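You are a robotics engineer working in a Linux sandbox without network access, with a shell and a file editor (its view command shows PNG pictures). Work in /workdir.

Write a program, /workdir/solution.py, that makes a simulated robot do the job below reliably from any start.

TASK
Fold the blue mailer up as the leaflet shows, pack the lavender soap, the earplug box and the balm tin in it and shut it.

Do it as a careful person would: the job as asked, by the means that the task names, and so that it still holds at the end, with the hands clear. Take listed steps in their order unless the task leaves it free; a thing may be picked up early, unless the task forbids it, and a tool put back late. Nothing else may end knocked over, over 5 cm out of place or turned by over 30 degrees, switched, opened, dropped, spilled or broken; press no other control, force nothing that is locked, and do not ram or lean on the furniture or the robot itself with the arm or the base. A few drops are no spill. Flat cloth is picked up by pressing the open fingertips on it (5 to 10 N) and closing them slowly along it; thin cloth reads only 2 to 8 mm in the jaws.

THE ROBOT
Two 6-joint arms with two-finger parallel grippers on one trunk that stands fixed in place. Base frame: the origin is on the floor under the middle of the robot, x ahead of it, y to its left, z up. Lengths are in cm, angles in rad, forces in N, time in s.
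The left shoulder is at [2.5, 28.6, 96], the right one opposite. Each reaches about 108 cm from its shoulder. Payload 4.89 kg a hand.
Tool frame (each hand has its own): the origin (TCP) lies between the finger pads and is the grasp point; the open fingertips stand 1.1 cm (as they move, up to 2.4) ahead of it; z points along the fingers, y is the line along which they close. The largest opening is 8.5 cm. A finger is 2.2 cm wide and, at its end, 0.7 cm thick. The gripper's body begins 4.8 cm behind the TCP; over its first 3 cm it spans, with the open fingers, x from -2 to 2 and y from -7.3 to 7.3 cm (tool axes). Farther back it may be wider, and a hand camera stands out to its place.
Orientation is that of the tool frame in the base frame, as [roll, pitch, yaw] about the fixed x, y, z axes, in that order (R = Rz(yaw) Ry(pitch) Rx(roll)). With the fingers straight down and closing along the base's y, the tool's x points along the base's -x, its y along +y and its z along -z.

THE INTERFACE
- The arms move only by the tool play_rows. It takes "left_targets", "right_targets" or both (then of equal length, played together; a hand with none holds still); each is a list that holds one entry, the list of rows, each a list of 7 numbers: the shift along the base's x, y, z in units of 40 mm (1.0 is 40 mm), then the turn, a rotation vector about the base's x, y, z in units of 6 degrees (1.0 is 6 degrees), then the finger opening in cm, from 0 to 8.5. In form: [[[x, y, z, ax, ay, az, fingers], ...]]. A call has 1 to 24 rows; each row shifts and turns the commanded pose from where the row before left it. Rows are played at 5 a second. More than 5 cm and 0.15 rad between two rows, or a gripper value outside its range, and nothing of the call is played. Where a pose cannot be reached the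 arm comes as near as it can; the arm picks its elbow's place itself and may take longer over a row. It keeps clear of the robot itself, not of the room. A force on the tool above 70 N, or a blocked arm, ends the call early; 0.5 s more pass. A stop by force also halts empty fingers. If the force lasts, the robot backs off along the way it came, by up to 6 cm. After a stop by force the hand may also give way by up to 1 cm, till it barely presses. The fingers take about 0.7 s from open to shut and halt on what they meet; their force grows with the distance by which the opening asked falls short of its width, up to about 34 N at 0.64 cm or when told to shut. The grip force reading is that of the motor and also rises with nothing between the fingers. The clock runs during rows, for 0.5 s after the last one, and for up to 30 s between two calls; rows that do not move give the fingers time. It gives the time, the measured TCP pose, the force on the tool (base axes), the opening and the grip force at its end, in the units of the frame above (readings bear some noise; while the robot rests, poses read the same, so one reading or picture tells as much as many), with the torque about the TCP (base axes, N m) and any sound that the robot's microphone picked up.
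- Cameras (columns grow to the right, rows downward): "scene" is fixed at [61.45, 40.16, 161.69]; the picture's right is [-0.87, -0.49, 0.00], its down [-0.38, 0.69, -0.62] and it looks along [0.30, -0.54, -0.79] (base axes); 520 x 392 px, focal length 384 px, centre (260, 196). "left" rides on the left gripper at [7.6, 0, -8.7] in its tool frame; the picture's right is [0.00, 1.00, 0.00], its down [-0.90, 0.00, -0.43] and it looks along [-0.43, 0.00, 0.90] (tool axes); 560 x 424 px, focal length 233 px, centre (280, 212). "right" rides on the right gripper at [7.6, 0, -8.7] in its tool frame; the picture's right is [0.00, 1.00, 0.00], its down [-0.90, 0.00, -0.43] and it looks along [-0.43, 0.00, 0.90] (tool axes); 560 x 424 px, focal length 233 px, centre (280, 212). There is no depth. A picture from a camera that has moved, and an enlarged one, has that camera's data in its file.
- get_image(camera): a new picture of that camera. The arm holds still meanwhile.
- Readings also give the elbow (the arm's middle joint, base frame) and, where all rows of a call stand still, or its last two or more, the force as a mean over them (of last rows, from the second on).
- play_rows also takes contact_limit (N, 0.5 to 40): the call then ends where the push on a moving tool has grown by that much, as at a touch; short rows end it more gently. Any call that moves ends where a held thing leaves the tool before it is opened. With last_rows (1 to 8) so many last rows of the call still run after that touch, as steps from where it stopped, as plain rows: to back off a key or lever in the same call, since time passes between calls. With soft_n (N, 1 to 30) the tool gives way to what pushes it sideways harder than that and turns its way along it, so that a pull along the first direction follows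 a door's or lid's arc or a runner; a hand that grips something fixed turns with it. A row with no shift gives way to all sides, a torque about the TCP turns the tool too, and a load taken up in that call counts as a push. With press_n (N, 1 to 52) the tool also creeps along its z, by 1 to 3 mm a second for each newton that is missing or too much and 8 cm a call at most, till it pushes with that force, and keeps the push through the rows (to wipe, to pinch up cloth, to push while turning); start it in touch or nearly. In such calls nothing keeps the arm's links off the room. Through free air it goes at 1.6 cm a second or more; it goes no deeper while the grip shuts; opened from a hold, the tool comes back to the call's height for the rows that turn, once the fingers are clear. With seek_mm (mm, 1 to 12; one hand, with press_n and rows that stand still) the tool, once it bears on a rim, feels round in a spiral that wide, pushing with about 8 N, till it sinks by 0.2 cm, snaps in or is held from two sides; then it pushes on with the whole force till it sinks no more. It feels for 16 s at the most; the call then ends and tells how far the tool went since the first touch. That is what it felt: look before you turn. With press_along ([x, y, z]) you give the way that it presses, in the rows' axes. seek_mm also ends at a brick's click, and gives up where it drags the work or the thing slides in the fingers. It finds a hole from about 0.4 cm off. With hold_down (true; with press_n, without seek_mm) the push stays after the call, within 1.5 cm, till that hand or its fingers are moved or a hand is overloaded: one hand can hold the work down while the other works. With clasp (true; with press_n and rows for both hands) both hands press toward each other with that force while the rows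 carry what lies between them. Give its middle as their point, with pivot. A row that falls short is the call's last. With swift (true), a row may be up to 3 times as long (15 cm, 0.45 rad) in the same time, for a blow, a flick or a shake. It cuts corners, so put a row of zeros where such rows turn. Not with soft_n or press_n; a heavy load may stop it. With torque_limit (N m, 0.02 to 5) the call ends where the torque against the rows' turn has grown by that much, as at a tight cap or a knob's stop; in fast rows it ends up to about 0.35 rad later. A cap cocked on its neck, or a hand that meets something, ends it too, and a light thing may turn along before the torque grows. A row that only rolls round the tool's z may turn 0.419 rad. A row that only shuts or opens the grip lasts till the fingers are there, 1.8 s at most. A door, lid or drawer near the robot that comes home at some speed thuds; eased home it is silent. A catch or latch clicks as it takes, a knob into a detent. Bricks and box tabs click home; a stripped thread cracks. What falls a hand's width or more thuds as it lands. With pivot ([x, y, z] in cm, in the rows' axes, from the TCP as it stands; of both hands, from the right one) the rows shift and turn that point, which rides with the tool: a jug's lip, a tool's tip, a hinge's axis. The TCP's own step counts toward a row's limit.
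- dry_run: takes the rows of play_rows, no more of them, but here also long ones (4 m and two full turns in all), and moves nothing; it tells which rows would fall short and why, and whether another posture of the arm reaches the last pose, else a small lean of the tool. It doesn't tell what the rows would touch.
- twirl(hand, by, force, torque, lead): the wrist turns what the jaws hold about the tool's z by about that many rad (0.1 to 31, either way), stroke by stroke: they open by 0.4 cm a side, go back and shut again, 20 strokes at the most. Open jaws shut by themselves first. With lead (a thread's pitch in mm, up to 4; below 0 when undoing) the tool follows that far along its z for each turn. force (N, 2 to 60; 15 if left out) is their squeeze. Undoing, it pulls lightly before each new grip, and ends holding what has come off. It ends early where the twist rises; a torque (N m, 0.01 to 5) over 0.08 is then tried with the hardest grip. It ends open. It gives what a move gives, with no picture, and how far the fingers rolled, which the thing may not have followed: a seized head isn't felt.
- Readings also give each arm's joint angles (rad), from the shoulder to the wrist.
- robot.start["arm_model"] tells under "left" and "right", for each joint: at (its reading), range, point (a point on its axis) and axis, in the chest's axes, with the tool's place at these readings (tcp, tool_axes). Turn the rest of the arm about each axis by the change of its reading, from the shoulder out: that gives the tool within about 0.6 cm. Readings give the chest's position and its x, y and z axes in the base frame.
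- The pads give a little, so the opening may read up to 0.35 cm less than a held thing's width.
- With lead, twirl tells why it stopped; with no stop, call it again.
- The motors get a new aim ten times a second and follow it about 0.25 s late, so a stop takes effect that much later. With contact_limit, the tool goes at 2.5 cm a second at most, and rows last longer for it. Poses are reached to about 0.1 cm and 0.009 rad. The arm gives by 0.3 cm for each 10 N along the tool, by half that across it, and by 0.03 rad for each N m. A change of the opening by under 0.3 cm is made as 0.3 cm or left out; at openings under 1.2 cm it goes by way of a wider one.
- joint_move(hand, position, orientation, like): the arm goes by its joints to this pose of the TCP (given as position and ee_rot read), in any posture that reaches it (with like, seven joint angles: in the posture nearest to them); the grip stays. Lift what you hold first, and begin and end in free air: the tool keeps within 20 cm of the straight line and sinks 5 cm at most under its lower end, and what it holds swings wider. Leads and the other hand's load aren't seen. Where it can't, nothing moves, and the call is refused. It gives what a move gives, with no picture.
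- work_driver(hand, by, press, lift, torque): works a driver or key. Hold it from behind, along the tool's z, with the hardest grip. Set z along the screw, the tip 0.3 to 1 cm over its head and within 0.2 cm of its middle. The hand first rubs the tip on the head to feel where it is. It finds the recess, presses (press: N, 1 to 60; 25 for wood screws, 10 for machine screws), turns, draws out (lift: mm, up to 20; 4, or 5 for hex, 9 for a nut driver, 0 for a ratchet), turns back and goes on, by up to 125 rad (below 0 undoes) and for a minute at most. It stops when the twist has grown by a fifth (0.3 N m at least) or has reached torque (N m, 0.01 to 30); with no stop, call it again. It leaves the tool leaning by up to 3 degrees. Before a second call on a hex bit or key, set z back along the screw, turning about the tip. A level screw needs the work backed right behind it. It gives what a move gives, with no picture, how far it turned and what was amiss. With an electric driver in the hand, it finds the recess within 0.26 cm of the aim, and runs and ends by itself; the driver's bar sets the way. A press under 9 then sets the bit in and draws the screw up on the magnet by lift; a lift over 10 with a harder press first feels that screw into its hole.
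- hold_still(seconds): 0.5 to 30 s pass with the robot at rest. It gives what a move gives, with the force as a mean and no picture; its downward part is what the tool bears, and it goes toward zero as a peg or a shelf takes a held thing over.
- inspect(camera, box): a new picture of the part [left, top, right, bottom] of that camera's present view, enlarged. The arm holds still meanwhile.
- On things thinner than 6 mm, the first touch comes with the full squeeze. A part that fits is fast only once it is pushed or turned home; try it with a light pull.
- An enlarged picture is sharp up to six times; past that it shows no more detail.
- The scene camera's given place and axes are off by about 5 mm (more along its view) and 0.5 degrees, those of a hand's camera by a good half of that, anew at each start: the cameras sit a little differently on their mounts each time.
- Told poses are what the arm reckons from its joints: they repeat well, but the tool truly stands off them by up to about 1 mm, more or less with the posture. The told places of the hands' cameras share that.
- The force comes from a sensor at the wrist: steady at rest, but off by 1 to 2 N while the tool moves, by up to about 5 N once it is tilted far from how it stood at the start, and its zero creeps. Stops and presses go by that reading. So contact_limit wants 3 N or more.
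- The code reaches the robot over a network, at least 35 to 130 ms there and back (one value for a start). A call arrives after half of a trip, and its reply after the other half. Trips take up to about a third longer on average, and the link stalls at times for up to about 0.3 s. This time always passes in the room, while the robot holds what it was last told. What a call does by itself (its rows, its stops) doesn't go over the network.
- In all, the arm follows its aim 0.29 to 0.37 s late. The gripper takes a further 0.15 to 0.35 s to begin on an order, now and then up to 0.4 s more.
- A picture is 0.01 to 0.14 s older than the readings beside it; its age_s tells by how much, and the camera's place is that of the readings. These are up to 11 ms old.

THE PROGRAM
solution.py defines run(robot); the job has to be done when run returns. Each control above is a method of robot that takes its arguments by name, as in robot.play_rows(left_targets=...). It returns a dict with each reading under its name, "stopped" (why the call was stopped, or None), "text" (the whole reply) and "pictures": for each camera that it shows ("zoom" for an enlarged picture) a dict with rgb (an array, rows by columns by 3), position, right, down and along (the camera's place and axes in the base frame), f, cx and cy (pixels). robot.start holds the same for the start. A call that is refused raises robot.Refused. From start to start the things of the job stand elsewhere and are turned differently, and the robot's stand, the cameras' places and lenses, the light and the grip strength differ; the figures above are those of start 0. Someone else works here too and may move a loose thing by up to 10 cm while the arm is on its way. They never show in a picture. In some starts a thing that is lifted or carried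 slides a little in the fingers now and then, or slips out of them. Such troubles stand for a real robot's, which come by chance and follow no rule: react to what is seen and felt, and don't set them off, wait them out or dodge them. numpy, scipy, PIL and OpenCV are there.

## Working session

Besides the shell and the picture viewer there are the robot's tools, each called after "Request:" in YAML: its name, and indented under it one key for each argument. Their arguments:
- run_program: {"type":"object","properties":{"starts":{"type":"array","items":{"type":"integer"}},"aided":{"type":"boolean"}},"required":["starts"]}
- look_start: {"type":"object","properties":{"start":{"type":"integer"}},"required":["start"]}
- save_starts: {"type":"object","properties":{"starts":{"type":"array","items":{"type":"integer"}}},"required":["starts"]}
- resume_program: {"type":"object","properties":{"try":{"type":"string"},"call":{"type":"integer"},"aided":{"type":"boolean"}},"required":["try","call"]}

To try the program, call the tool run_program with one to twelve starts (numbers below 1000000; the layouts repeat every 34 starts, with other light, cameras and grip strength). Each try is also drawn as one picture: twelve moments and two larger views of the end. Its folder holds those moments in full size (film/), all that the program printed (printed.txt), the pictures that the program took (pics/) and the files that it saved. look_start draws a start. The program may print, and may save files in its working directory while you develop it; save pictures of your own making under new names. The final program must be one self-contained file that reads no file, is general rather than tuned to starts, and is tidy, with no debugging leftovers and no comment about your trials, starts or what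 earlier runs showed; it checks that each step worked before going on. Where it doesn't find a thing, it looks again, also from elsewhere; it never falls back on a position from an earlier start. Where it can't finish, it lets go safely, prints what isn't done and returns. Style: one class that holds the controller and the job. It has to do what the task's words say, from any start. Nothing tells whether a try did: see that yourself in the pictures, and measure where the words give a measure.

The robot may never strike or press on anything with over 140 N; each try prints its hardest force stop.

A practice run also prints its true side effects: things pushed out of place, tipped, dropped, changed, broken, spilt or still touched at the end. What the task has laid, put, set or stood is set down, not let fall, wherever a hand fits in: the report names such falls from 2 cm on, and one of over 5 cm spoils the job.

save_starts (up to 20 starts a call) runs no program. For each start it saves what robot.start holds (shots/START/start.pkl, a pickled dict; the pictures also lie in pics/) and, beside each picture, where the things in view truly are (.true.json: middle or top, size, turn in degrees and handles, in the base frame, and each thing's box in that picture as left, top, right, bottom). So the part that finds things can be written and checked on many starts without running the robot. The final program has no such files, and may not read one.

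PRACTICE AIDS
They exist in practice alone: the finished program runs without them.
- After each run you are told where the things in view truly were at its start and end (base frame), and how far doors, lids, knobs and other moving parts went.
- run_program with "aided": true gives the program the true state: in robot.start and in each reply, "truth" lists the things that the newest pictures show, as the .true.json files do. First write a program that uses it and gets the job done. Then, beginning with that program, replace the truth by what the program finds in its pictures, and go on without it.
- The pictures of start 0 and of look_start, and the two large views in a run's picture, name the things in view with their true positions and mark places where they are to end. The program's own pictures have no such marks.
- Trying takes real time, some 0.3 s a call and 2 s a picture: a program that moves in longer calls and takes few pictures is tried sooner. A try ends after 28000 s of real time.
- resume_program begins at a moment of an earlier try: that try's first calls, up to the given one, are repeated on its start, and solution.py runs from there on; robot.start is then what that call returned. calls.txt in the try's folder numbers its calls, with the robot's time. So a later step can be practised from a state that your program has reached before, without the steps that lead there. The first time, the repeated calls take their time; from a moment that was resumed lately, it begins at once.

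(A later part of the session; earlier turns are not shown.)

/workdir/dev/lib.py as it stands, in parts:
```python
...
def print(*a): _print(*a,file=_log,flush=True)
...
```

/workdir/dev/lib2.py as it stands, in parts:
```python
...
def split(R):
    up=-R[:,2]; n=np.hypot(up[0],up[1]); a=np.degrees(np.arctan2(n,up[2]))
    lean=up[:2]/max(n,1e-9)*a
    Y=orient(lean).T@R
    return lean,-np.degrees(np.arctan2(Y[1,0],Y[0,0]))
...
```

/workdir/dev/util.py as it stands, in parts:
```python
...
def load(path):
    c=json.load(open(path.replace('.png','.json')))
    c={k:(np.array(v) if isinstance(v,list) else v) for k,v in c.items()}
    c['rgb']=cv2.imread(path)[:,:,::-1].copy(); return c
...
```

View /workdir/view/b.png

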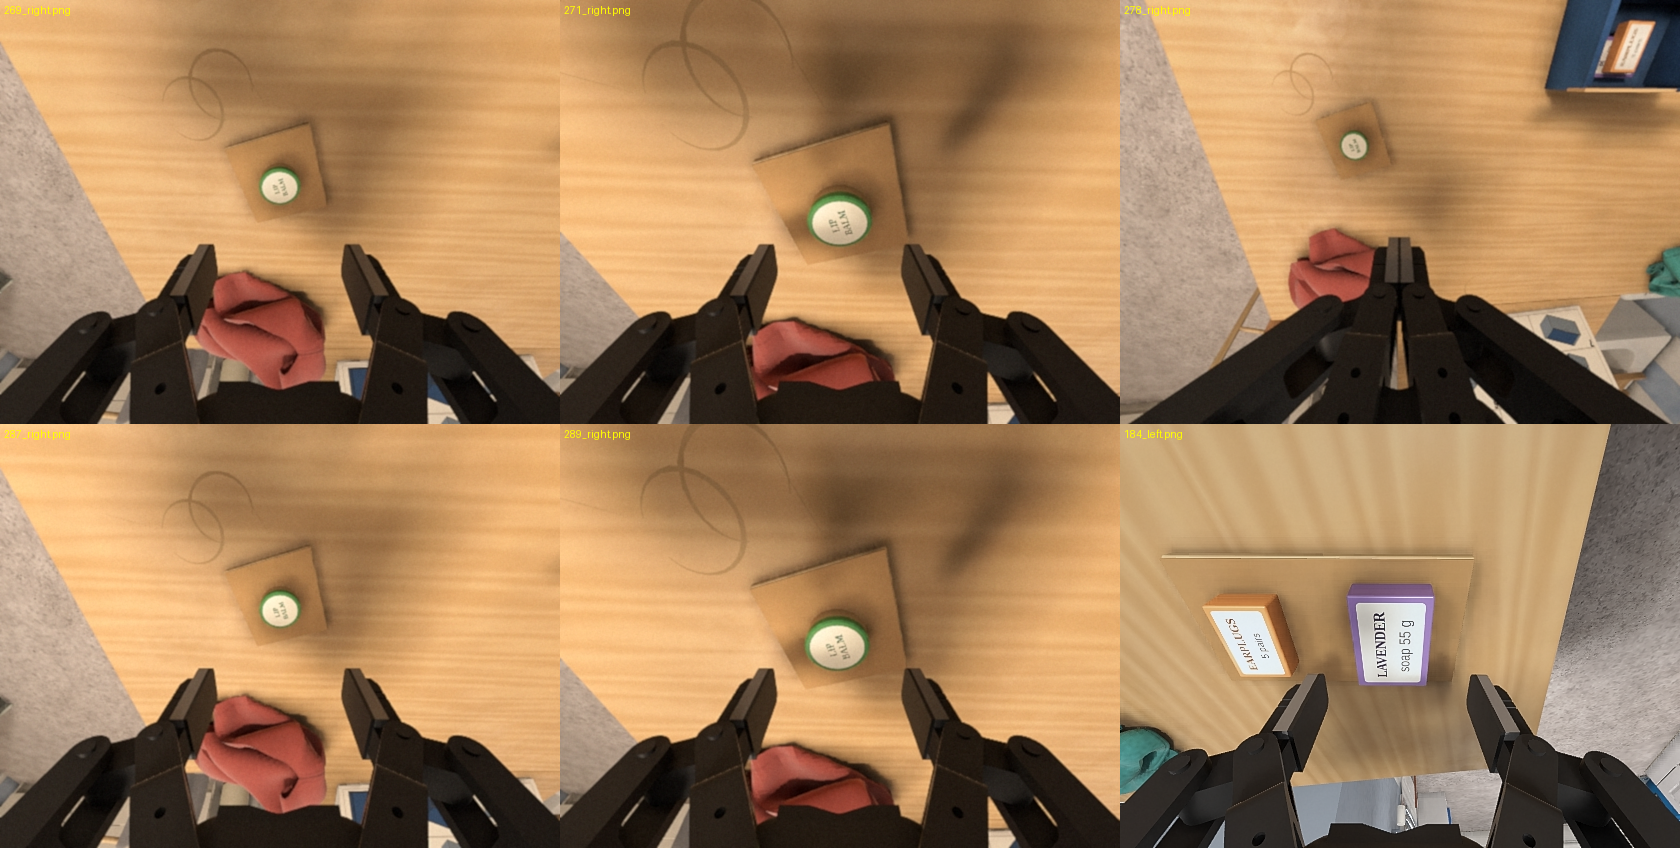

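View /workdir/view/a.png

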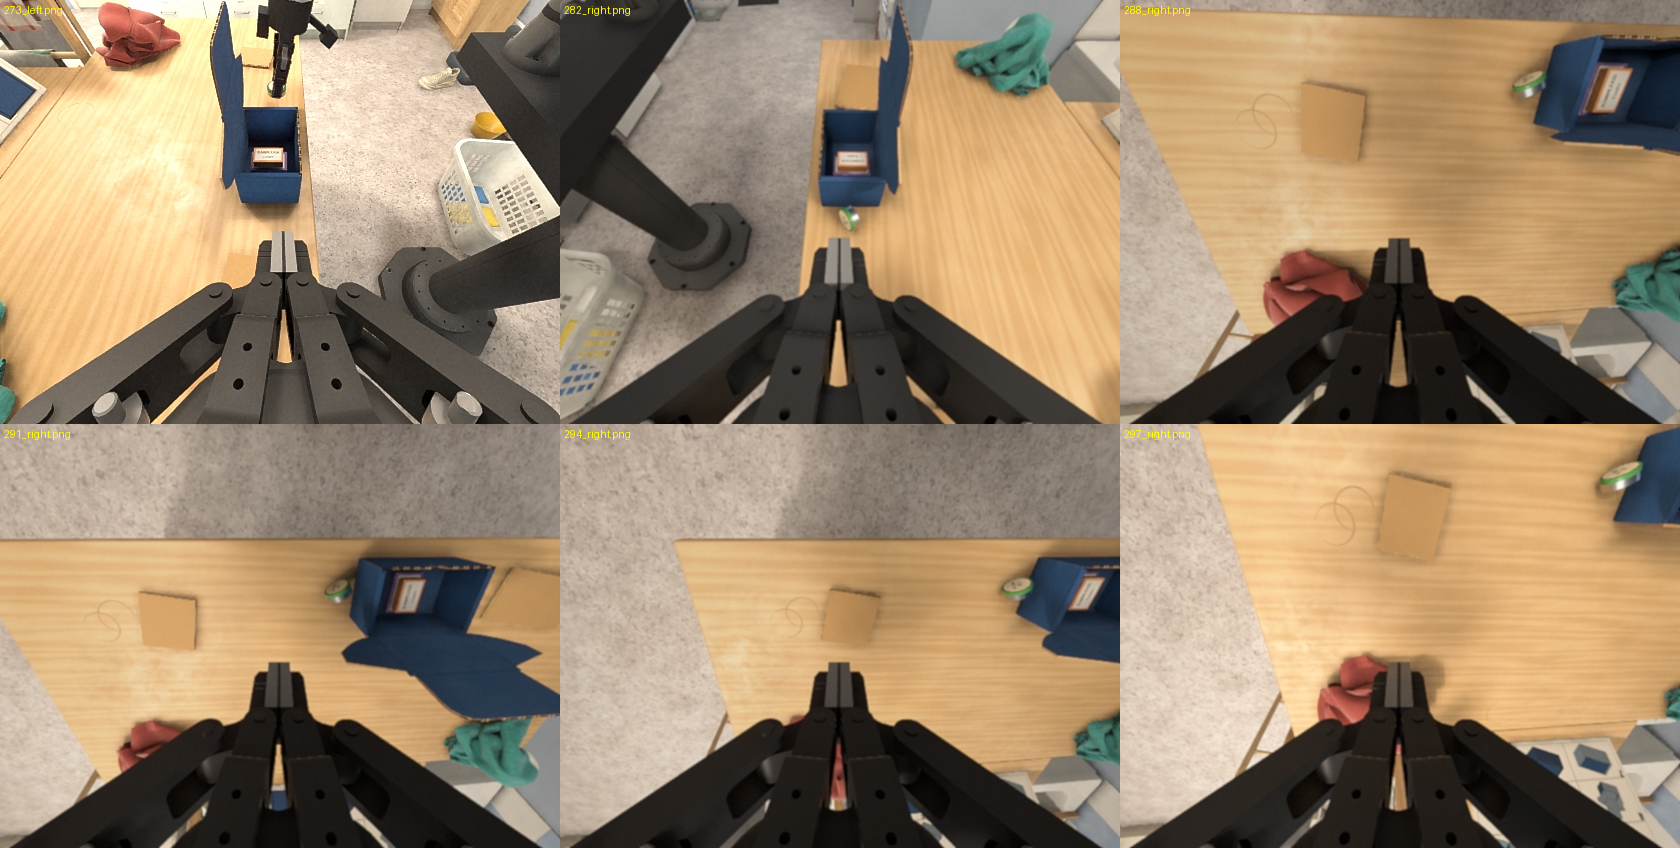

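```bash
cd /workdir; ls dev dev/src; cat dev/wrap.py; cat dev/mk2.sh dev/final.py dev/res.sh dev/state.py; cat runs/054_start421/pics/271_right.json; echo; ls runs | tr '\n' ' '
```

```text
dev:
check.py
edges.json
edit.py
fake.py
fake2.py
final.py
final_052.py
final_054.py
inject.py
lib.py
lib2.py
looks.py
mk.sh
mk2.sh
mont.py
mosaic.py
off.py
p.sh
reach.py
res.sh
sheet.py
shots.py
src
src_037
src_042
src_045
src_048
src_052
state.py
steps.py
steps_v1.py
sum.sh
t.py
util.py
v.py
wrap.py

dev/src:
a_head.py
b_control.py
c_sight.py
d_job.py


# ================= dev only =================
import pickle as _pickle, time as _time
np.set_printoptions(precision=2, suppress=True, linewidth=200)
_log=open('log.txt','w')
def log(*a): print(*a,file=_log,flush=True)
TN={'lid wing':'wing','tuck flap':'flap','lid flap':'flap'}
def short(n): return ''.join(w[0] for w in n.split()).upper()+('g' if 'wing' in n else '')
class Dev(MailerJob):
    def __init__(s,robot):
        super().__init__(robot); s.truth={}; s.n=0; s.shots=[]; s.take(robot.start); s.loud=False
    def take(s,r):
        for t in r.get('truth') or []:
            n=t['name'].replace('blue mailer ','')
            for a,b in TN.items(): n=n.replace(a,b)
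            s.truth[n]=t
    def call(s,control,**k):
        r=super().call(control,**k); s.n+=1; s.take(r)
        ex=' | '.join(l for l in r['text'].split('\n') if l.startswith('heard'))
        if r.get('stopped') or ex: log(f'   #{s.n}',str(r.get('stopped')).replace('the force on the tool changed by as much as was asked','touch')[:160],ex)
        if control=='get_image':
            p=dict(r['pictures'][k['camera']])
            _pickle.dump(dict(camera=k['camera'],shot=p,reading={a:b for a,b in s.reading.items() if a not in('pictures','text','truth','arm_model')},edge=s.edge,stack=s.stack,goods=dict(s.goods),truth=dict(s.truth),place=s.place,angles=dict(s.angles),mounts=s.mounts),open(f'shot{s.n:03d}.pkl','wb'))
        return r
    def true_place(s):
        m=s.truth['blue mailer']; return vec(*m['centre'][:2],wrap(m['yaw']+90))
    def true_angles(s): return {n:s.truth[n]['now'] if n in s.truth and 'now' in s.truth[n] else 0. for n in PANELS}
    def note(s,tag=''):
        f=lambda h:'%.0f %.0f %.0f w%.2f'%(*s.reading[h+'_ft_force'],s.width(h))
        T=''
        if 'blue mailer' in s.truth:
            A={n:a for n,a in s.true_angles().items() if abs(a)>2.5 and not(s.angles['left inner wall']==90 and abs(a-90)<4.5 and n not in('lid','flap') and 'wing' not in n)}
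            T=' '.join(f'{short(n)}={a:.0f}' for n,a in A.items())+' | d %.1f %.1f %.0f'%tuple(s.true_place()-s.place)
        log(f'#{s.n} t={s.reading["t"]:.0f}',tag,'|',T,'| L',f('left'),'R',f('right'))
    def tab(s,hand,tag=''):
        if 'blue mailer' not in s.truth: return s.note(tag)
        A=s.true_angles(); a,b,c=(A[f'{hand} {n}'] for n in('outer wall','wall top','inner wall'))
        v=8.3+7.8*cosd(a)+0.6*cosd(a+b)+7.85*cosd(a+b+c); z=0.15+7.8*sind(a)+0.6*sind(a+b)+7.85*sind(a+b+c)
        f=lambda h:'%.0f %.0f %.0f w%.2f g%.0f'%(*s.reading[h+'_ft_force'],s.width(h),s.reading[h+'_grip_force'])
        log(f'#{s.n} {tag} OW {a:.1f} WT {b:.1f} IW {c:.1f} tab v{v:.2f} z{z:.2f} FW {A["front wall"]:.1f} BW {A["back wall"]:.1f} |',f(hand),'| other',f(OTHER[hand]),'| d %.2f %.2f %.1f'%tuple(s.true_place()-s.place))
    first,last=0,99
    def steps(s): return super().steps()[s.first:s.last+1]
    def go(s,first=0,last=99):
        s.first,s.last=first,last; s.run(); s.note('END'); s.picture('scene')
    def attempt(s,task,step,loose):
        log(f'== {getattr(step,"func",step).__name__} {getattr(step,"args","")} #{s.n}'); return super().attempt(task,step,loose)
    def look(s,*a,**k):
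        super().look(*a,**k); s.note('look '+' '.join(f'{short(n)}={v:.0f}' for n,v in s.angles.items() if abs(v)>2.5 and v!=90))
    def fit(s,*a,**k):
        r=super().fit(*a,**k); log('   share %.2f'%r); return r
    fine=False
    def push(s,hand,path,*a,**k):
        if not s.fine: return super().push(hand,path,*a,**k)
        for i in range(0,len(path),2):
            try: super().push(hand,path[i:i+2],*a,**k)
            finally: s.note('  push')
#!/bin/bash
cd /workdir; cat dev/src/[a-d]_*.py dev/wrap.py - > solution.py
"""builds the final solution.py from dev/src"""
import glob,re
s=''.join(open(f).read() for f in sorted(glob.glob('/workdir/dev/src/[a-d]_*.py')))
s=re.sub(r'(?m)^ +self\.(note|tab)\(.*\)\n','',s); s=re.sub(r'(?m)^ +self\.dev_found = .*\n','',s)
s+='\n\ndef run(robot):\n    MailerJob(robot).run()\n'
open('/workdir/solution.py','w').write(s); compile(s,'solution.py','exec')
for i,l in enumerate(s.split('\n'),1):
    if len(l)>120: print(i,len(l),l)
print(s.count('\n'),'lines')
#!/bin/bash
# res.sh run shot first [last]  -> solution.py that takes the state of that picture and runs these steps
cd /workdir
python3 - "$@" <<'P' | dev/mk2.sh
import sys,pickle
run,k,first=sys.argv[1],int(sys.argv[2]),int(sys.argv[3]); last=int(sys.argv[4]) if len(sys.argv)>4 else 99
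d=pickle.load(open(f'/workdir/runs/{run}/shot{k:03d}.pkl','rb'))
L=lambda a:[round(float(x),4) for x in a]
print('def run(robot):\n    s=Dev(robot)')
print(f'    s.place=vec(*{L(d["place"])}); s.edge={float(d["edge"])}; s.angles={ {n:round(float(a),1) for n,a in d["angles"].items()} }; s.stack={d.get("stack",5.5)}')
print(f'    s.mounts={{h:vec(*m) for h,m in { {h:L(m) for h,m in d["mounts"].items()} }.items()}}')
print(f'    s.goods={{h:vec(*m) for h,m in { {h:L(m) for h,m in d["goods"].items()} }.items()}}')
print(f'    s.look(); s.go({first},{last})')
P
import sys,pickle
run,k=sys.argv[1],int(sys.argv[2])
d=pickle.load(open(f'/workdir/runs/{run}/shot{k:03d}.pkl','rb'))
L=lambda a:[round(float(x),4) for x in a]
print('def run(robot):\n    s=Dev(robot)')
print(f'    s.place=vec(*{L(d["place"])}); s.edge={float(d["edge"])}; s.angles={ {n:round(float(a),1) for n,a in d["angles"].items()} }; s.stack={d.get("stack",5.5)}')
print(f'    s.mounts={{h:vec(*m) for h,m in { {h:L(m) for h,m in d["mounts"].items()} }.items()}}')
print(f'    s.goods={{h:vec(*m) for h,m in { {h:L(m) for h,m in d["goods"].items()} }.items()}}')
{"position": [68.17, -41.67, 88.93], "right": [0.0051, 1.0, 0.002], "down": [0.8126, -0.0054, 0.5827], "along": [0.5827, -0.0014, -0.8126], "f": 232.6, "cx": 280.0, "cy": 212.0, "age_s": 0.036}
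003_start20 004_start20 005_start20 006_start20 007_start20 008_start20 009_start20 010_start20 011_start20 012_start20 013_start20 014_start20 015_start20 016_start20 017_start20 018_start20 019_start20 020_start20 021_start20 022_start20 023_start20 024_start20 025_start20 026_start20 027_start20 028_start20 029_start20 030_start20 031_start0 031_start11 031_start12 031_start21 031_start28 031_start29 031_start3 031_start9 032_start21 032_start4 033_start4 034_start4 035_start4 036_start4 037_start10 037_start11 037_start23 037_start29 037_start33 037_start7 038_start7 039_start11 040_start11 041_start11 041_start15 041_start29 041_start7 042_start0 042_start25 042_start3 042_start45 042_start63 042_start9 044_start205 044_start206 044_start209 044_start210 044_start212 044_start216 045_start212 045_start216 045_start217 045_start218 045_start220 045_start221 046_start220 047_start220 048_start220 049_start222 049_start223 049_start226 049_start228 049_start230 049_start231 050_start239 050_start240 050_start243 050_start244 051_start240 052_start232 052_start234 052_start235 052_start236 052_start347 052_start350 052_start351 052_start355 052_start361 052_start363 052_start369 052_start373 053_start232 053_start236 053_start363 054_start408 054_start411 054_start412 054_start414 054_start417 054_start418 054_start421 054_start424 054_start426 054_start428 054_start431 054_start433 
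```

```bash
cd /workdir; python3 - <<'EOF'
from PIL import Image
import numpy as np
for n,pts in (("271_right",[(265,228),(285,238),(280,197),(240,200),(150,200),(130,380),(280,410)]),("269_right",[(272,194),(280,171),(250,170),(150,200),(130,380)]),("184_left",[(250,240),(235,200),(100,200),(450,380)])):
    im=np.array(Image.open(f"runs/054_start421/pics/{n}.png").convert("RGB")).astype(float)
    for x,y in pts:
        c=im[y-1:y+2,x-1:x+2].mean((0,1)); print(n,(x,y),c.round(),(c.min()/c.max()).round(2))
EOF
cat dev/inject.py; cat dev/check.py; nproc; free -g
```

```text
271_right (265, 228) [224. 200. 166.] 0.74
271_right (285, 238) [197. 174. 144.] 0.73
271_right (280, 197) [ 87. 133.  70.] 0.53
271_right (240, 200) [205. 151.  93.] 0.45
271_right (150, 200) [237. 183. 125.] 0.53
271_right (130, 380) [107.  92.  75.] 0.7
271_right (280, 410) [35. 26. 16.] 0.47
269_right (272, 194) [236. 214. 178.] 0.75
269_right (280, 171) [152. 169. 118.] 0.7
269_right (250, 170) [197. 144.  88.] 0.45
269_right (150, 200) [241. 190. 133.] 0.55
269_right (130, 380) [112.  97.  80.] 0.72
184_left (250, 240) [224. 226. 221.] 0.98
184_left (235, 200) [119.  96. 142.] 0.67
184_left (100, 200) [230. 238. 242.] 0.95
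184_left (450, 380) [36. 35. 35.] 0.98
class Inj(Dev):
    def shove_flat(s,way):
        def fingers(height, place):
            unturn = turned(-place[2] * UP)
            return {hand: s.tips((2, 12 * k, height), face=UP, rotation=unturn @ orient((-10, 20 * k)), place=place) for hand, k in SIDE.items()}
        old=s.place.copy(); end=old+way
        s.move_to(fingers(8,old)); s.move_to(fingers(1.2,old)); depths=s.bear_down(fingers(-0.3,old),10)
        stops=[fingers(-0.3,old+way*q) for q in span(0,1,10)]
        s.move({h:[lowered(p[h],depths[h]) for p in stops] for h in SIDE},2.5); s.move_to(fingers(6,end))
        s.move_to({h:s.lookout(h) for h in SIDE}); s.picture('scene'); s.note('SHOVED')
    def shove_tray(s,way):
        old=s.place.copy(); s.take_sides(SIDE); s.move_to(s.on_sides(SIDE,4.5,0),1)
        for q in span(0,1,4): s.place=old+way*q; s.move_to(s.on_sides(SIDE,4.5,0),1.5)
        s.move_to(s.on_sides(SIDE,3.9,0),0.5); s.move({h:5*[p] for h,p in s.on_sides(SIDE,3.9,3).items()}); s.move_to(s.on_sides(SIDE,13,3))
        s.place=old; s.move_to({h:s.lookout(h) for h in SIDE}); s.picture('scene'); s.note('SHOVED')
    def attempt(s,task,step,loose):
        m=int(abs(s.robot.start['left_position'][0])*100)%2; k=1-2*m
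        if task=='raise the back wall': s.place=s.place+(4,-7*k,9*k); log('inject mode',m)
        if task==('raise the front wall','fold the left ears')[m]: s.shove_flat(vec(7,5*k,10*k))
        if task.startswith('pack'):
            n=task[9:]; a=len(n)*77+m*150; s.goods[n]=s.goods[n]+(7*cosd(a),7*sind(a),25)
        if task==('crease the flap','pack the earplug box')[m]: s.shove_tray(vec(6,-5*k,14*k))
        return super().attempt(task,step,loose)
def run(robot): Inj(robot).go()
"""check.py RUN: last view into the tray and the last picture of each try of a final-build run -> view/a.png"""
import sys,glob,json,cv2,numpy as np,os
tiles=[]
for run in sorted(glob.glob(f'/workdir/runs/{sys.argv[1]}_*')):
    last=None; side=None
    for j in sorted(glob.glob(run+'/pics/*.json')):
        if 'scene' in j or 'true' in j: continue
        d=json.load(open(j)); d=d.get('camera',d) if isinstance(d.get('camera'),dict) else d
        p=np.array(d['position']); a=np.array(d['along'])
        if 101.5<p[2]<104.2 and a[2]<-0.8 and int(os.path.basename(j)[:3])>30 and p[0]<66: last=j
        if 88<p[2]<97: side=j
    a=cv2.imread(last[:-5]+'.png')[70:250,160:400]; a=np.uint8(np.clip(255*(a/255.)**0.7,0,255))
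    b=cv2.resize(cv2.imread(side[:-5]+'.png')[60:270,210:350],(120,180))
    t=np.hstack([a,b]); cv2.putText(t,run.split('start')[1],(4,18),0,0.6,(0,255,255),2); tiles.append(t)
while len(tiles)%4: tiles.append(0*tiles[0])
cv2.imwrite('/workdir/view/a.png',np.vstack([np.hstack(tiles[i:i+4]) for i in range(0,len(tiles),4)]))
2
               total        used        free      shared  buff/cache   available
Mem:               3           0           3           0           0           3
Swap:              0           0           0
```

```bash
cd /workdir; python3 - <<'EOF'
import pickle,glob
f=sorted(glob.glob('runs/049_start222/shot*.pkl'))
d=pickle.load(open(f[-12],'rb'))
print(d.keys())
for n in('lavender soap','earplug box','balm tin','long cork mat','small cork mat','blue mailer'): print(d['truth'].get(n))
print(list(d['truth']))
print({k:v for k,v in d['shot'].items() if k!='rgb'})
import collections
print(collections.Counter(p.split('/')[1] for p in glob.glob('runs/*/shot*.pkl')))
EOF
du -sh runs; df -h . | tail -1; cat dev/off.py dev/shots.py dev/v.py dev/reach.py dev/edit.py
```

```text
dict_keys(['camera', 'shot', 'reading', 'edge', 'stack', 'goods', 'truth', 'place', 'angles', 'mounts'])
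{'name': 'lavender soap', 'centre': [65.0, -4.0, 75.2], 'size': [7.0, 4.8, 1.8], 'yaw': 180.0, 'tilt': 0, 'foot_top_z': [74.3, 76.1]}
{'name': 'earplug box', 'centre': [65.1, -4.0, 77.0], 'size': [5.6, 3.6, 1.7], 'yaw': 179.0, 'tilt': 0, 'foot_top_z': [76.1, 77.8]}
{'name': 'balm tin', 'centre': [65.0, -3.7, 78.7], 'size': [4.3, 4.2, 1.7], 'yaw': 132.0, 'tilt': 0, 'foot_top_z': [77.8, 79.5]}
{'name': 'long cork mat', 'centre': [74.3, 26.3, 74.4], 'size': [18.0, 10.0, 0.9], 'yaw': -75.0, 'tilt': 0, 'foot_top_z': [74.0, 74.9]}
{'name': 'small cork mat', 'centre': [75.0, -44.2, 74.4], 'size': [9.0, 10.0, 0.9], 'yaw': -137.0, 'tilt': 0, 'foot_top_z': [74.0, 74.9]}
{'name': 'blue mailer', 'centre': [64.8, -3.9, 74.2], 'size': [16.6, 10.3, 0.3], 'yaw': -90.0, 'tilt': 0, 'foot_top_z': [74.0, 74.3]}
['blue mailer', 'lavender soap', 'inside', 'earplug box', 'balm tin', 'long cork mat', 'right inner wall', 'left inner wall', 'right wall top', 'small cork mat', 'left wall top', 'right outer wall', 'right front ear', 'left outer wall', 'left front ear', 'right back ear', 'left back ear', 'front wall', 'back wall', 'right wing', 'left wing', 'flap', 'lid', 'red shorts']
{'position': array([ 62.92,  27.23, 110.6 ]), 'right': array([-1.    , -0.0082,  0.0025]), 'down': array([-0.0084,  0.8705, -0.4922]), 'along': array([ 0.0018, -0.4922, -0.8705]), 'f': 232.6, 'cx': 280.0, 'cy': 212.0, 'age_s': 0.054}
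Counter({'045_start220': 103, '050_start244': 97, '050_start239': 97, '050_start243': 95, '041_start15': 94, '045_start216': 76, '037_start10': 75, '045_start212': 72, '045_start217': 70, '045_start221': 69, '042_start63': 69, '049_start223': 67, '037_start23': 67, '037_start33': 66, '049_start230': 66, '049_start228': 66, '049_start231': 66, '041_start7': 65, '042_start9': 65, '042_start3': 65, '042_start25': 65, '042_start0': 65, '049_start226': 62, '045_start218': 62, '049_start222': 62, '037_start29': 61, '041_start11': 57, '032_start4': 57, '037_start7': 57, '042_start45': 55, '032_start21': 53, '053_start232': 53, '053_start363': 52, '041_start29': 49, '053_start236': 48, '044_start216': 47, '050_start240': 46, '051_start240': 40, '044_start209': 33, '044_start210': 33, '044_start212': 31, '044_start205': 29, '044_start206': 25, '037_start11': 24, '034_start4': 17, '036_start4': 13, '048_start220': 10, '033_start4': 9, '031_start9': 9, '031_start12': 9, '031_start0': 9, '031_start11': 9, '031_start28': 9, '031_start3': 9, '031_start21': 9, '031_start29': 9, '035_start4': 8})
4.1G	runs
/dev/vda        252G  5.7G   76G   7% /
"""offline use of the vision on saved shots"""
import sys,os,glob,pickle; sys.path.insert(0,'/workdir'); sys.path.insert(0,'/workdir/dev')
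os.makedirs('/tmp/fk',exist_ok=True); os.chdir('/tmp/fk')
import numpy as np, cv2, solution as S
from solution import *
class Stub:
    def __init__(r,d): r.start=dict(d['reading']); r.d=d
    def get_image(r,camera): return dict(r.d['reading'],pictures={camera:r.d['shot']},text='')
class Off(S.Dev):
    call=S.MailerJob.call
def shots(run): return {int(f[-7:-4]):pickle.load(open(f,'rb')) for f in sorted(glob.glob(f'/workdir/runs/{run}/shot*.pkl'))}
def job(d):
    s=Off(Stub(d)); s.truth=d['truth']; s.place=d['place'].copy(); s.angles=dict(d['angles']); s.mounts=d['mounts']
    for k in ('edge','goods'):
        if k in d: setattr(s,k,d[k])
    return s
def pic(s,d):
    s.robot=Stub(d); return s.picture(d['camera'])
def draw(s,p,reach=3,scale=1):
    fr=panel_frames(s.place,s.table,s.angles.values()); p=s.mounted(p,s.mounts)
    im=np.uint8(p['rgb'][:,:,::-1]*(0.6+0.4*p['free'][...,None])).copy()
    im=cv2.resize(im,None,fx=scale,fy=scale,interpolation=cv2.INTER_CUBIC)
    px=(project(p,panel_points(fr,CORNERS,p['position']))+.5)*scale-.5
    for i in range(len(PANELS)): cv2.polylines(im,[np.int32(np.clip(px[CORNERS[:,0]==i],-9e3,9e3)*8)],True,(0,255,255),1,cv2.LINE_AA,3)
    r,q,n,due=s.match_rims(p,fr,reach)
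    for a in (q+.5)*scale-.5: cv2.circle(im,tuple(np.int32(a*8)),12,(0,0,255),-1,cv2.LINE_AA,3)
    cv2.putText(im,f'{len(r)}/{due}',(5,20),0,0.7,(0,0,255),2)
    return im
def sheet(ims,cols,out='/workdir/view/a.png'):
    ims=list(ims)
    while len(ims)%cols: ims.append(0*ims[0])
    cv2.imwrite(out,np.vstack([np.hstack(ims[i:i+cols]) for i in range(0,len(ims),cols)]))
import json,glob,pickle,numpy as np
def load_start(n):
    T={}
    for f in glob.glob(f'/workdir/shots/{n}/pics/*.true.json'):
        j=json.load(open(f)); j=j if isinstance(j,list) else j['things']
        for t in j: T[t['name']]=t
    return pickle.load(open(f'/workdir/shots/{n}/start.pkl','rb')),T
import sys; sys.path.insert(0,'/workdir/dev')
from off import *
import cv2
run=sys.argv[1]; D=shots(run); out=[]
for k in map(int,sys.argv[2:]):
    d=D[k]; s=job(d); P=pic(s,d)
    if 'blue mailer' in s.truth: s.place=s.true_place()
    fr=S.panel_frames(s.place,s.table,s.angles.values())
    m=s.match_rims(P,fr,2); im=P['rgb'].astype(np.uint8).copy()
    sil=S.silhouette(P,fr); im[cv2.Canny(np.uint8(sil*255),50,100)>0]=(255,255,0)
    for p in m[1]: cv2.circle(im,(int(p[0]),int(p[1])),2,(255,0,0),-1)
    im[P['free']<0.5]//=2
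    print(k,len(m[0]),m[3]); out.append(im)
cv2.imwrite('/workdir/view/a.png',np.hstack(out)[...,::-1])
"""whole job against a robot that only follows the rows: reach, table, hand gap, goods clearance"""
import sys,os; sys.path.insert(0,'/workdir/dev')
os.makedirs('/tmp/fk',exist_ok=True); os.chdir('/tmp/fk')
from fake2 import *
import solution as S, traceback
class T(S.Dev):
    def picture(s,c): return None
    def search(s,*a):
        if not hasattr(s,'found'): s.place=s.true_place(); s.found=1
    def fit(s,*a,**k): return 1
    def scan(s,*a): pass
    def mounted(s,p,m): return p
    def confirm(s,h): pass
    def note(s,*a): pass
    def call(s,c,**k): return S.MailerJob.call(s,c,**k)
    def find_edge(s,p): s.edge=s.E
    def find_good(s,name,*a,**k):
        t=s.truth[name]; return S.vec(*t['centre'][:2],S.wrap(t['yaw'],180))
    def holds_good(s,h): return True
    def grasp_for(s,n):
        g=super().grasp_for(n); s.info+=' %s%d/%d/%.0f@%.0f,%.0f'%(g['hand'][0],g['yaw'],g['lean'],g['width'],*(s.goods[n]-s.place)[:2]) if g else ' NONE'; return g
    def in_tray(s,n,h): super().in_tray(n,h); return True
    def press(s,h): return 5
    def bear_down(s,P,f): s.move_to(P,0.5); return dict.fromkeys(P,0)
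    def grip(s,h,o):
        super().grip(h,o); s.reading[h+'_gripper_width']=0.7 if o==0 else o+0.4; return s.width(h)
    def take_wall(s,h):
        super().take_wall(h); s.reading[h+'_gripper_width']=0.9
    def roll_in(s,h):
        super().roll_in(h); s.reading[h+'_gripper_width']=0.9
    def tab(s,*a): s.clicks+=1
    def hold_ears(s):
        super().hold_ears(); s.reading['left_gripper_width']=0.3
    def check_clear(s,poses):
        where=[f.name+':'+str(f.lineno) for f in traceback.extract_stack() if f.filename.endswith('solution.py') and f.name not in('pictures_from','push','look')][-2]
        try: super().check_clear(poses)
        except RuntimeError as e: s.err.setdefault((where,str(e)),0)
        if any(f.name in('pick','lay_in') for f in traceback.extract_stack()): return
        for h,p in poses.items():
            C=S.arm_spheres(h,p)
            for n,g in s.goods.items():
                d=np.hypot([S.box_gap(c[None,:2],g,S.GOODS[n]['size']) for c in C[:17]],np.maximum(C[:17,2]-76.7,0))-C[:17,3] if np.linalg.norm(p[0][:2]-g[:2])<25 and p[0][2]<86 else np.ones(1)
                if d.min()<0.3: s.err.setdefault((where,'near '+n),0)
    def free_way(s,inset,*a,**k):
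        w=super().free_way(inset,*a,**k); g=w[-1]; bent='' if np.allclose(w[4],(s.place+g)/2) else ' BENT'
        if inset>5: s.info+=' pack %.0f'%g[1]+bent; return w
        G=np.array([q[:2] for q in s.goods.values()])
        cl=lambda p:np.linalg.norm((p[:2]+S.RIMS[:,1:3]@S.turned(p[2]*S.UP)[:2,:2].T)[:,None]-G[None],axis=2).min()
        s.info='fold %.0f'%g[1]+bent
        return w
EDGE=json.load(open('/workdir/dev/edges.json')) if os.path.exists('/workdir/dev/edges.json') else {}
if sys.argv[1:2]==['sweep']:
  for a in sys.argv[2:]:
    E,y,*r=map(float,a.split(',')); s=T(Fake(4)); s.E=s.edge=E; s.err={}; s.info=''; s.place=S.vec(E+2.9,y,0); s.free_place=lambda i,*a,**k:S.vec(E+i,y,0)
    for i,(_,step,_) in enumerate(s.steps()):
        if i==10: s.set_tray_right(); s.place+=r or 0; s.set_tray_right=lambda:0
        if i in(0,7,8,9): continue
        try: step()
        except RuntimeError as e: s.err['raised',str(e)]=0
    print(a,[f'{a} {b}' for a,b in s.err],flush=True)
  sys.exit()
for n in map(int,sys.argv[1:] or range(34)):
    for E in ([EDGE[str(n)]] if str(n) in EDGE else (57,62)):
        s=T(Fake(n)); s.E=E; s.err={}
        for _,step,_ in s.steps():
            try: step()
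            except RuntimeError as e: s.err['raised',str(e)]=0
        print(n,E,s.info,'t=%.0f'%s.reading['t'],[f'{a} {b}' for a,b in s.err],flush=True)
def edit(p,pairs):
    p='/workdir/dev/src/'+p; s=open(p).read()
    for a,b in pairs:
        assert s.count(a)==1,(p,a,s.count(a)); s=s.replace(a,b)
    open(p,'w').write(s)
```

```bash
cd /workdir; sed -n 720,984p solution.py
```

```text
        """Drags the blank under two fingertips till its front overhangs the table's edge."""
        def fingers(height, place):
            unturn = turned(-place[2] * UP)
            return {hand: self.tips((2, 12 * k, height), face=UP, rotation=unturn @ orient((-10, 20 * k)), place=place)
                    for hand, k in SIDE.items()}

        if abs(self.place[0] - self.edge - FOLDING_INSET) + abs(self.place[2]) / 4 < 0.8:
            return
        room = [*itertools.product((5, 8, 11), range(-24, 25, 2)), *itertools.product((24, 28), range(-15, 0, 2))]
        way = self.free_way(FOLDING_INSET, RIMS[:, 1:3], room, margin=1, rightmost=-34)
        goal = way[-1]
        for _ in range(6):
            if np.all(np.abs(goal - self.place) < (0.3, 1.5, 1.2)):
                return
            stops = self.place + 1.17 * (way - self.place)  # the fingertips creep over the card
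            self.move_to(fingers(8, self.place))
            self.confirm(SIDE)
            self.move_to(fingers(1.2, self.place))
            depths = self.bear_down(fingers(-0.3, self.place), 10)
            drag = {hand: [lowered(fingers(-0.3, stop)[hand], depths[hand]) for stop in stops] for hand in SIDE}
            self.move(drag, 2.5)
            self.move_to(fingers(6, stops[-1]))
            self.place = goal
            self.look()
            way = span(self.place, goal, 10)
        raise RuntimeError("the blank doesn't follow the fingers")

    # ----- Folding the tray -----

    def raise_back_wall(self):
        """The left hand tips the blank over the edge, so that the right one gets under the lid and lifts it."""
        def holder(height):
            return self.tips((0.3, 0, height), (-54, 0), opening=OPEN, face=UP)

        def tipper(height):
            swing = np.clip(-1.6 * (self.place[1] + 16), 0, 28)  # keeps the wrist off the other arm
            rotation = turned(-swing * UP) @ orient((-54, 0))
            return self.tips((-9.7 - 3 * sind(swing), 0, height), opening=OPEN, face=UP, rotation=rotation)

        def slider(v, height):
            return self.tips((26, v, height), (0, -52), -90, face=UP)

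        def lifter(angle, aside=0):
            def between(*values):
                return np.interp(angle, [60, 100, 118, 128], values)

            face, radius, v = vec(sind(angle), 0, -cosd(angle)), between(20, 20, 11, 6.3), between(4.8, 4.2, 2, 1)
            point = vec(5.15 + radius * cosd(angle), -v - aside, 0.15 + radius * sind(angle)) + 0.15 * face
            lean = between(0, 8, 20, 20), -between(52, 45, 15, 10)
            return self.tips(point, lean, -90, face=face, rim=(vec(0, -1, 0), 6.8 - v))

        start = self.angles["back wall"] - 12
        if start < 5:
            self.slide_to_edge()
            self.move({"left": [tipper(8)], "right": [slider(-11, 8)]})
            self.confirm(SIDE)
            self.move({"left": [tipper(1.2)], "right": [slider(-10, 0.4)]})
            self.move({"left": [tipper(-1.1)]}, 0.6)
            self.move({"right": [slider(-5.6, 0.4)]}, 1.5)
            self.move({"left": [tipper(1.5), holder(1.5)]}, 2)
            start = 12
        else:
            self.move({"left": [tipper(10), holder(1.5)], "right": [lifter(start, 12), lifter(start)]})
        self.bear_down({"left": holder(-0.9)}, 18)
        self.move({"right": [lifter(angle) for angle in np.r_[span(start, 100, 12), span(100, 141, 14)]]}, 2.5)
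        self.wait(5)
        self.move({"right": [lifter(angle) for angle in (128, 118, 109, 100, 90, 80, 70, 60)] + [lifter(58, 12)]}, 4)
        self.move({"left": [holder(4), tipper(10)]})
        self.angles["back wall"] = 77
        self.look(loose=["back wall", "lid"])
        self.expect("back wall", 62)

    def base_holder(self, height, u=0.0, lean=8):
        """Gives the pose in which the right hand holds the base and its side down with open fingers."""
        return self.tips((u, -8, height), (-lean, 0), opening=OPEN, face=UP)

    def raise_front_wall(self):
        """The left hand hooks under the overhanging front wall while the right one holds the base down."""
        def hook(angle):
            radius = np.interp(angle, [0, 55, 135], [7.1, 5.8, 6.3])
            out, face = vec(-cosd(angle), 0, sind(angle)), vec(-sind(angle), 0, -cosd(angle))
            lean = np.interp(angle, [0, 90, 135], [-38, -45, -25]), 20
            return self.tips(vec(-5.15, 3, 0.15) + radius * out + 0.15 * face, lean, face=face, rim=(out, 7.7 - radius))

        self.slide_to_edge()
        self.move({"right": [self.base_holder(14, -1, 0), self.base_holder(8, -1, 0)],
                   "left": [self.tips((-14, 10, 14), (-25, 20))]})
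        self.confirm(SIDE)
        self.move({"right": [self.base_holder(1.5, 1.7, 0)]})
        self.move({"left": [self.tips((-14.8, 3, height), (-36, 20)) for height in (3, -3.2)]})
        self.bear_down({"right": self.base_holder(-0.9, 1.7, 0)}, 20)
        self.move({"left": [hook(angle) for angle in np.r_[-12, span(-12, 132, 18), span(132, 141, 4)]]}, 1.5)
        self.wait(5)
        self.move({"left": [hook(angle) for angle in span(141, 60, 6)] + [self.tips((-14, 10, 14), (-25, 20))]}, 3)
        self.move({"right": [self.base_holder(1.5, 1.7, 0), self.base_holder(14, -1, 0)]})
        self.angles["front wall"] = 78
        self.look(loose=["front wall"])
        self.expect("front wall", 62)

    def fold_ears(self, hand):
        """Sweeps the front and the back ear on the hand's side right round, so that they stay across."""
        k = SIDE[hand]

        def beside(u, v, height):
            return self.tips((u, k * v, height), (0, k * 54))

        def pusher(angle):
            out, inward = vec(0, k, 0), vec(-end * sind(wall), 0, 0)
            face = sind(angle) * out - cosd(angle) * inward
            crease = vec(end * (5.15 + 1.3 * cosd(wall)), k * 8.05, 1.4)
            point = crease + 3.4 * (cosd(angle) * out + sind(angle) * inward) + 0.15 * face
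            swing = np.interp(angle, [80, 150], [0, 12])
            return self.tips(point, 54 * vec(-end * sind(swing), k * cosd(swing)), k * end * swing, face=face)

        for name, end in ENDS.items():
            wall, ear = self.angles[name], f"{hand} {name.split()[0]} ear"
            if self.angles[ear] > 80:
                continue
            self.move({hand: [beside(end * 9.5, 17, 9), beside(end * 9.5, 12.5, 2), pusher(-20)]})
            self.move({hand: [pusher(angle) for angle in span(-20, 172, 16)]}, 1)
            self.wait(4)
            self.move({hand: [pusher(angle) for angle in span(172, 90, 5)] + [beside(0, 12, 2), beside(0, 18, 8)]}, 2)
            self.angles[ear] = 100

    def nudge_walls_in(self, hand):
        """Leaves the front and the back wall as steep as their creases will hold them."""
        k = SIDE[hand]

        def front(angle):
            point = (-5.3 - 6.3 * cosd(angle), k * 3, 6.3 * sind(angle))
            return self.tips(point, (-35, k * 25), face=(-sind(angle), 0, -cosd(angle)))

        def back(angle):
            point = (5.3 + 21.5 * cosd(angle), k * 4.5, 21.5 * sind(angle))
            return self.tips(point, (-8, k * 48), face=(sind(angle), 0, -cosd(angle)))

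        def beside(u, v, height, lean=(-8, 48)):
            return self.tips((u, k * v, height), (lean[0], k * lean[1]))

        self.move({hand: [beside(-11, 16, 12, (-20, 30)), front(50)]})
        self.move({hand: [front(angle) for angle in (62, 70, 78)]}, 1)
        self.move({hand: [front(60), beside(-8, 16, 14, (-20, 30)), beside(2, 18, 22), beside(17, 14, 21), back(58)]})
        self.move({hand: [back(angle) for angle in (70, 85, 96)]}, 2)
        self.move({hand: [back(72), beside(13, 16, 22), beside(-2, 20, 20, (-10, 30))]})

    def ear_holder(self, height, opening=0.0, v=8.05):
        """Gives the pose in which the left hand has the tips of both left ears between its fingers."""
        return self.tips((self.ear_gap, v, height), (-8, 0), opening=opening)

    def pinch_ears(self):
        """Pinches the left ears and draws them down, which pulls the front and back walls upright."""
        self.move({"left": [self.ear_holder(13, 4, 7.8)]}, 3)
        self.push("left", [self.ear_holder(1.4, 4, 7.8)], 0.5)
        self.move({"left": [self.ear_holder(1.4, opening) for opening in (2.5, 1.5)]})
        if not 0.15 < self.grip("left", 0) < 0.8:
            raise RuntimeError("the left ears aren't across")
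        self.move({"left": [self.ear_holder(-0.5)]}, 0.3)
        self.angles.update({"front wall": 88, "back wall": 88, "left front ear": 91, "left back ear": 91})

    def check_upright(self):
        """Makes sure that the pinch has both ears; the next one aims more toward an ear that it has missed."""
        self.look(["right"], list(ENDS))
        for wall, least in (("front wall", 84.5), ("back wall", 81.5)):
            if self.angles[wall] < least:
                self.ear_gap += 0.2 * ENDS[wall]
                raise RuntimeError(f"the {wall} isn't drawn upright")
        self.angles.update(dict.fromkeys(ENDS, 88))

    def hold_ears(self):
        if self.width("left") < 0.15:
            self.pinch_ears()
            self.check_upright()

    def fold_left_ears(self):
        self.slide_to_edge()
        self.move({"right": [self.base_holder(14), self.base_holder(9)]})
        self.confirm(["right"])
        self.move({"right": [self.base_holder(1.5)]})
        self.bear_down({"right": self.base_holder(-0.9)}, 20)
        self.fold_ears("left")
        self.nudge_walls_in("left")
        self.pinch_ears()
        self.move({"right": [self.base_holder(3), self.base_holder(14)]})
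        self.check_upright()

    def fold_right_ears(self):
        self.hold_ears()
        self.fold_ears("right")
        self.look(["right"], ["right front ear", "right back ear"])
        self.expect("right front ear", 70)
        self.expect("right back ear", 70)
        self.angles.update({"right front ear": 99, "right back ear": 99})

    def overhangs(self, hand):
        """Tells whether there is room for a finger between the table's edge and the front corner of a side."""
        return -2.8 < self.tips((-4.5, SIDE[hand] * 14.5, 0))[0][0] - self.edge < -0.5

    def is_flat(self, hand):
        return self.angles[f"{hand} outer wall"] < 25

    def raise_side(self, hand):
        """Hooks under the overhanging corner of a side and creases it, so that it stays half way up."""
        k = SIDE[hand]

        def hook(angle):
            face = vec(0, k * sind(angle), -cosd(angle))
            point = vec(-4.5, k * (8.3 + 6.3 * cosd(angle)), 0.15 + 6.3 * sind(angle)) + 0.15 * face
            lean = np.interp(angle, [30, 90], [-40, -30]), k * np.interp(angle, [0, 90], [20, 35])
            return self.tips(point, lean, face=face, rim=(vec(-1, 0, 0), 0.8))

        if not self.overhangs(hand):
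            raise RuntimeError(f"the {hand} side doesn't overhang the table's edge")
        way_in = [self.tips((-8, k * 18, 14), (-25, k * 20)), self.tips((-7.5, k * 16, 6), (-30, k * 20))]
        self.move({hand: [*way_in, self.tips((-7.3, k * 14.5, -3), (-38, k * 20))]})
        self.move({hand: [hook(angle) for angle in np.r_[-6, span(-6, 15, 4), span(15, 90, 10)]]}, 1.5)
        self.move({hand: [hook(angle) for angle in span(90, 32, 6)] + way_in[::-1]}, 3)
        self.angles[f"{hand} outer wall"] = 50
        self.look([hand], [f"{hand} outer wall"])
        self.expect(f"{hand} outer wall", 32)

    def stand_side_up(self, hand):
        """Pushes a creased side upright from outside and opens the jaws over it."""
        k = SIDE[hand]

        def pusher(angle):
            out, face = vec(0, k * cosd(angle), sind(angle)), vec(0, k * sind(angle), -cosd(angle))
            lean = -5, k * np.interp(angle, [30, 88], [58, 22])
            return self.tips(vec(-1, k * 8.3, 0.15) + 12.6 * out + 0.15 * face, lean, face=face, rim=(out, 3.65))

        way_in = [self.tips((-1, k * 26, 15), (-5, k * 55)), self.tips((-1, k * 25, 6), (-5, k * 58))]
        self.move({hand: [*way_in, pusher(30)]}, 3)
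        self.move({hand: [pusher(angle) for angle in span(30, 86, 12)]}, 1.5)
        self.move({hand: [self.inner_pad(hand, (-1, k * 9.9, 12.6), (-5, k * lean), opening)
                          for opening, lean in ((0, 20), (3.5, 8), (7, 0))]}, 2)

    def roll_in(self, hand):
        """Rolls an upright side's inner wall down over the ears and works its tab into the slot."""
        k, clicks = SIDE[hand], self.clicks_before.setdefault(hand, self.clicks)

        def roller(angle):
            v = 8 - 4.7 * sind(angle) + np.interp(angle, [0, 90, 110, 120, 180], [1.6, 0.4, 0, 0, -0.45])
            point = -1, k * v, 8 + 4.7 * cosd(angle) + 0.3 * sind(angle)
            return self.inner_pad(hand, point, (-5, 0), np.interp(angle, [90, 120, 150], [7, 5.3, 3.3]))

        def astride(height, opening):
            return self.tips((-1, k * (8.47 - max(opening, 0.9) / 2), height), (-5, 0), opening=opening)

        def set_side(*angles):
            self.angles.update({f"{hand} {name}": angle for name, angle in zip(SIDE_PANELS, angles)})

        self.push(hand, [roller(angle) for angle in span(0, 150, 18)], limit=20)
        set_side(90, 80, 100, 90, 90)
        closing = [(3, 3.3), (2, 3), (1.6, 2.5), (1.6, 2), (1.6, 1.5)]
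        self.push(hand, [astride(*stop) for stop in closing for _ in range(3)], limit=30)
        for pinch in range(8):
            self.move({hand: [astride(1.6, 1.5)] * 4 + [astride(1.6, 0.3)] * 6})
            if self.width(hand) < 1.06 or pinch % 3 == 2:  # pressed down before it is over its slot, the tab jams
                self.move({hand: [astride(1.6, 1.4)] * 4 + [astride(0.45, 1.4)]}, 0.4)
                self.move({hand: [astride(0.45, 0.3)] * 6})
                if self.clicks > clicks:
                    set_side(90, 90, 90, 90, 90)
                    return
                self.grip(hand, 1.5)
        raise RuntimeError(f"the {hand} tab doesn't click")
```

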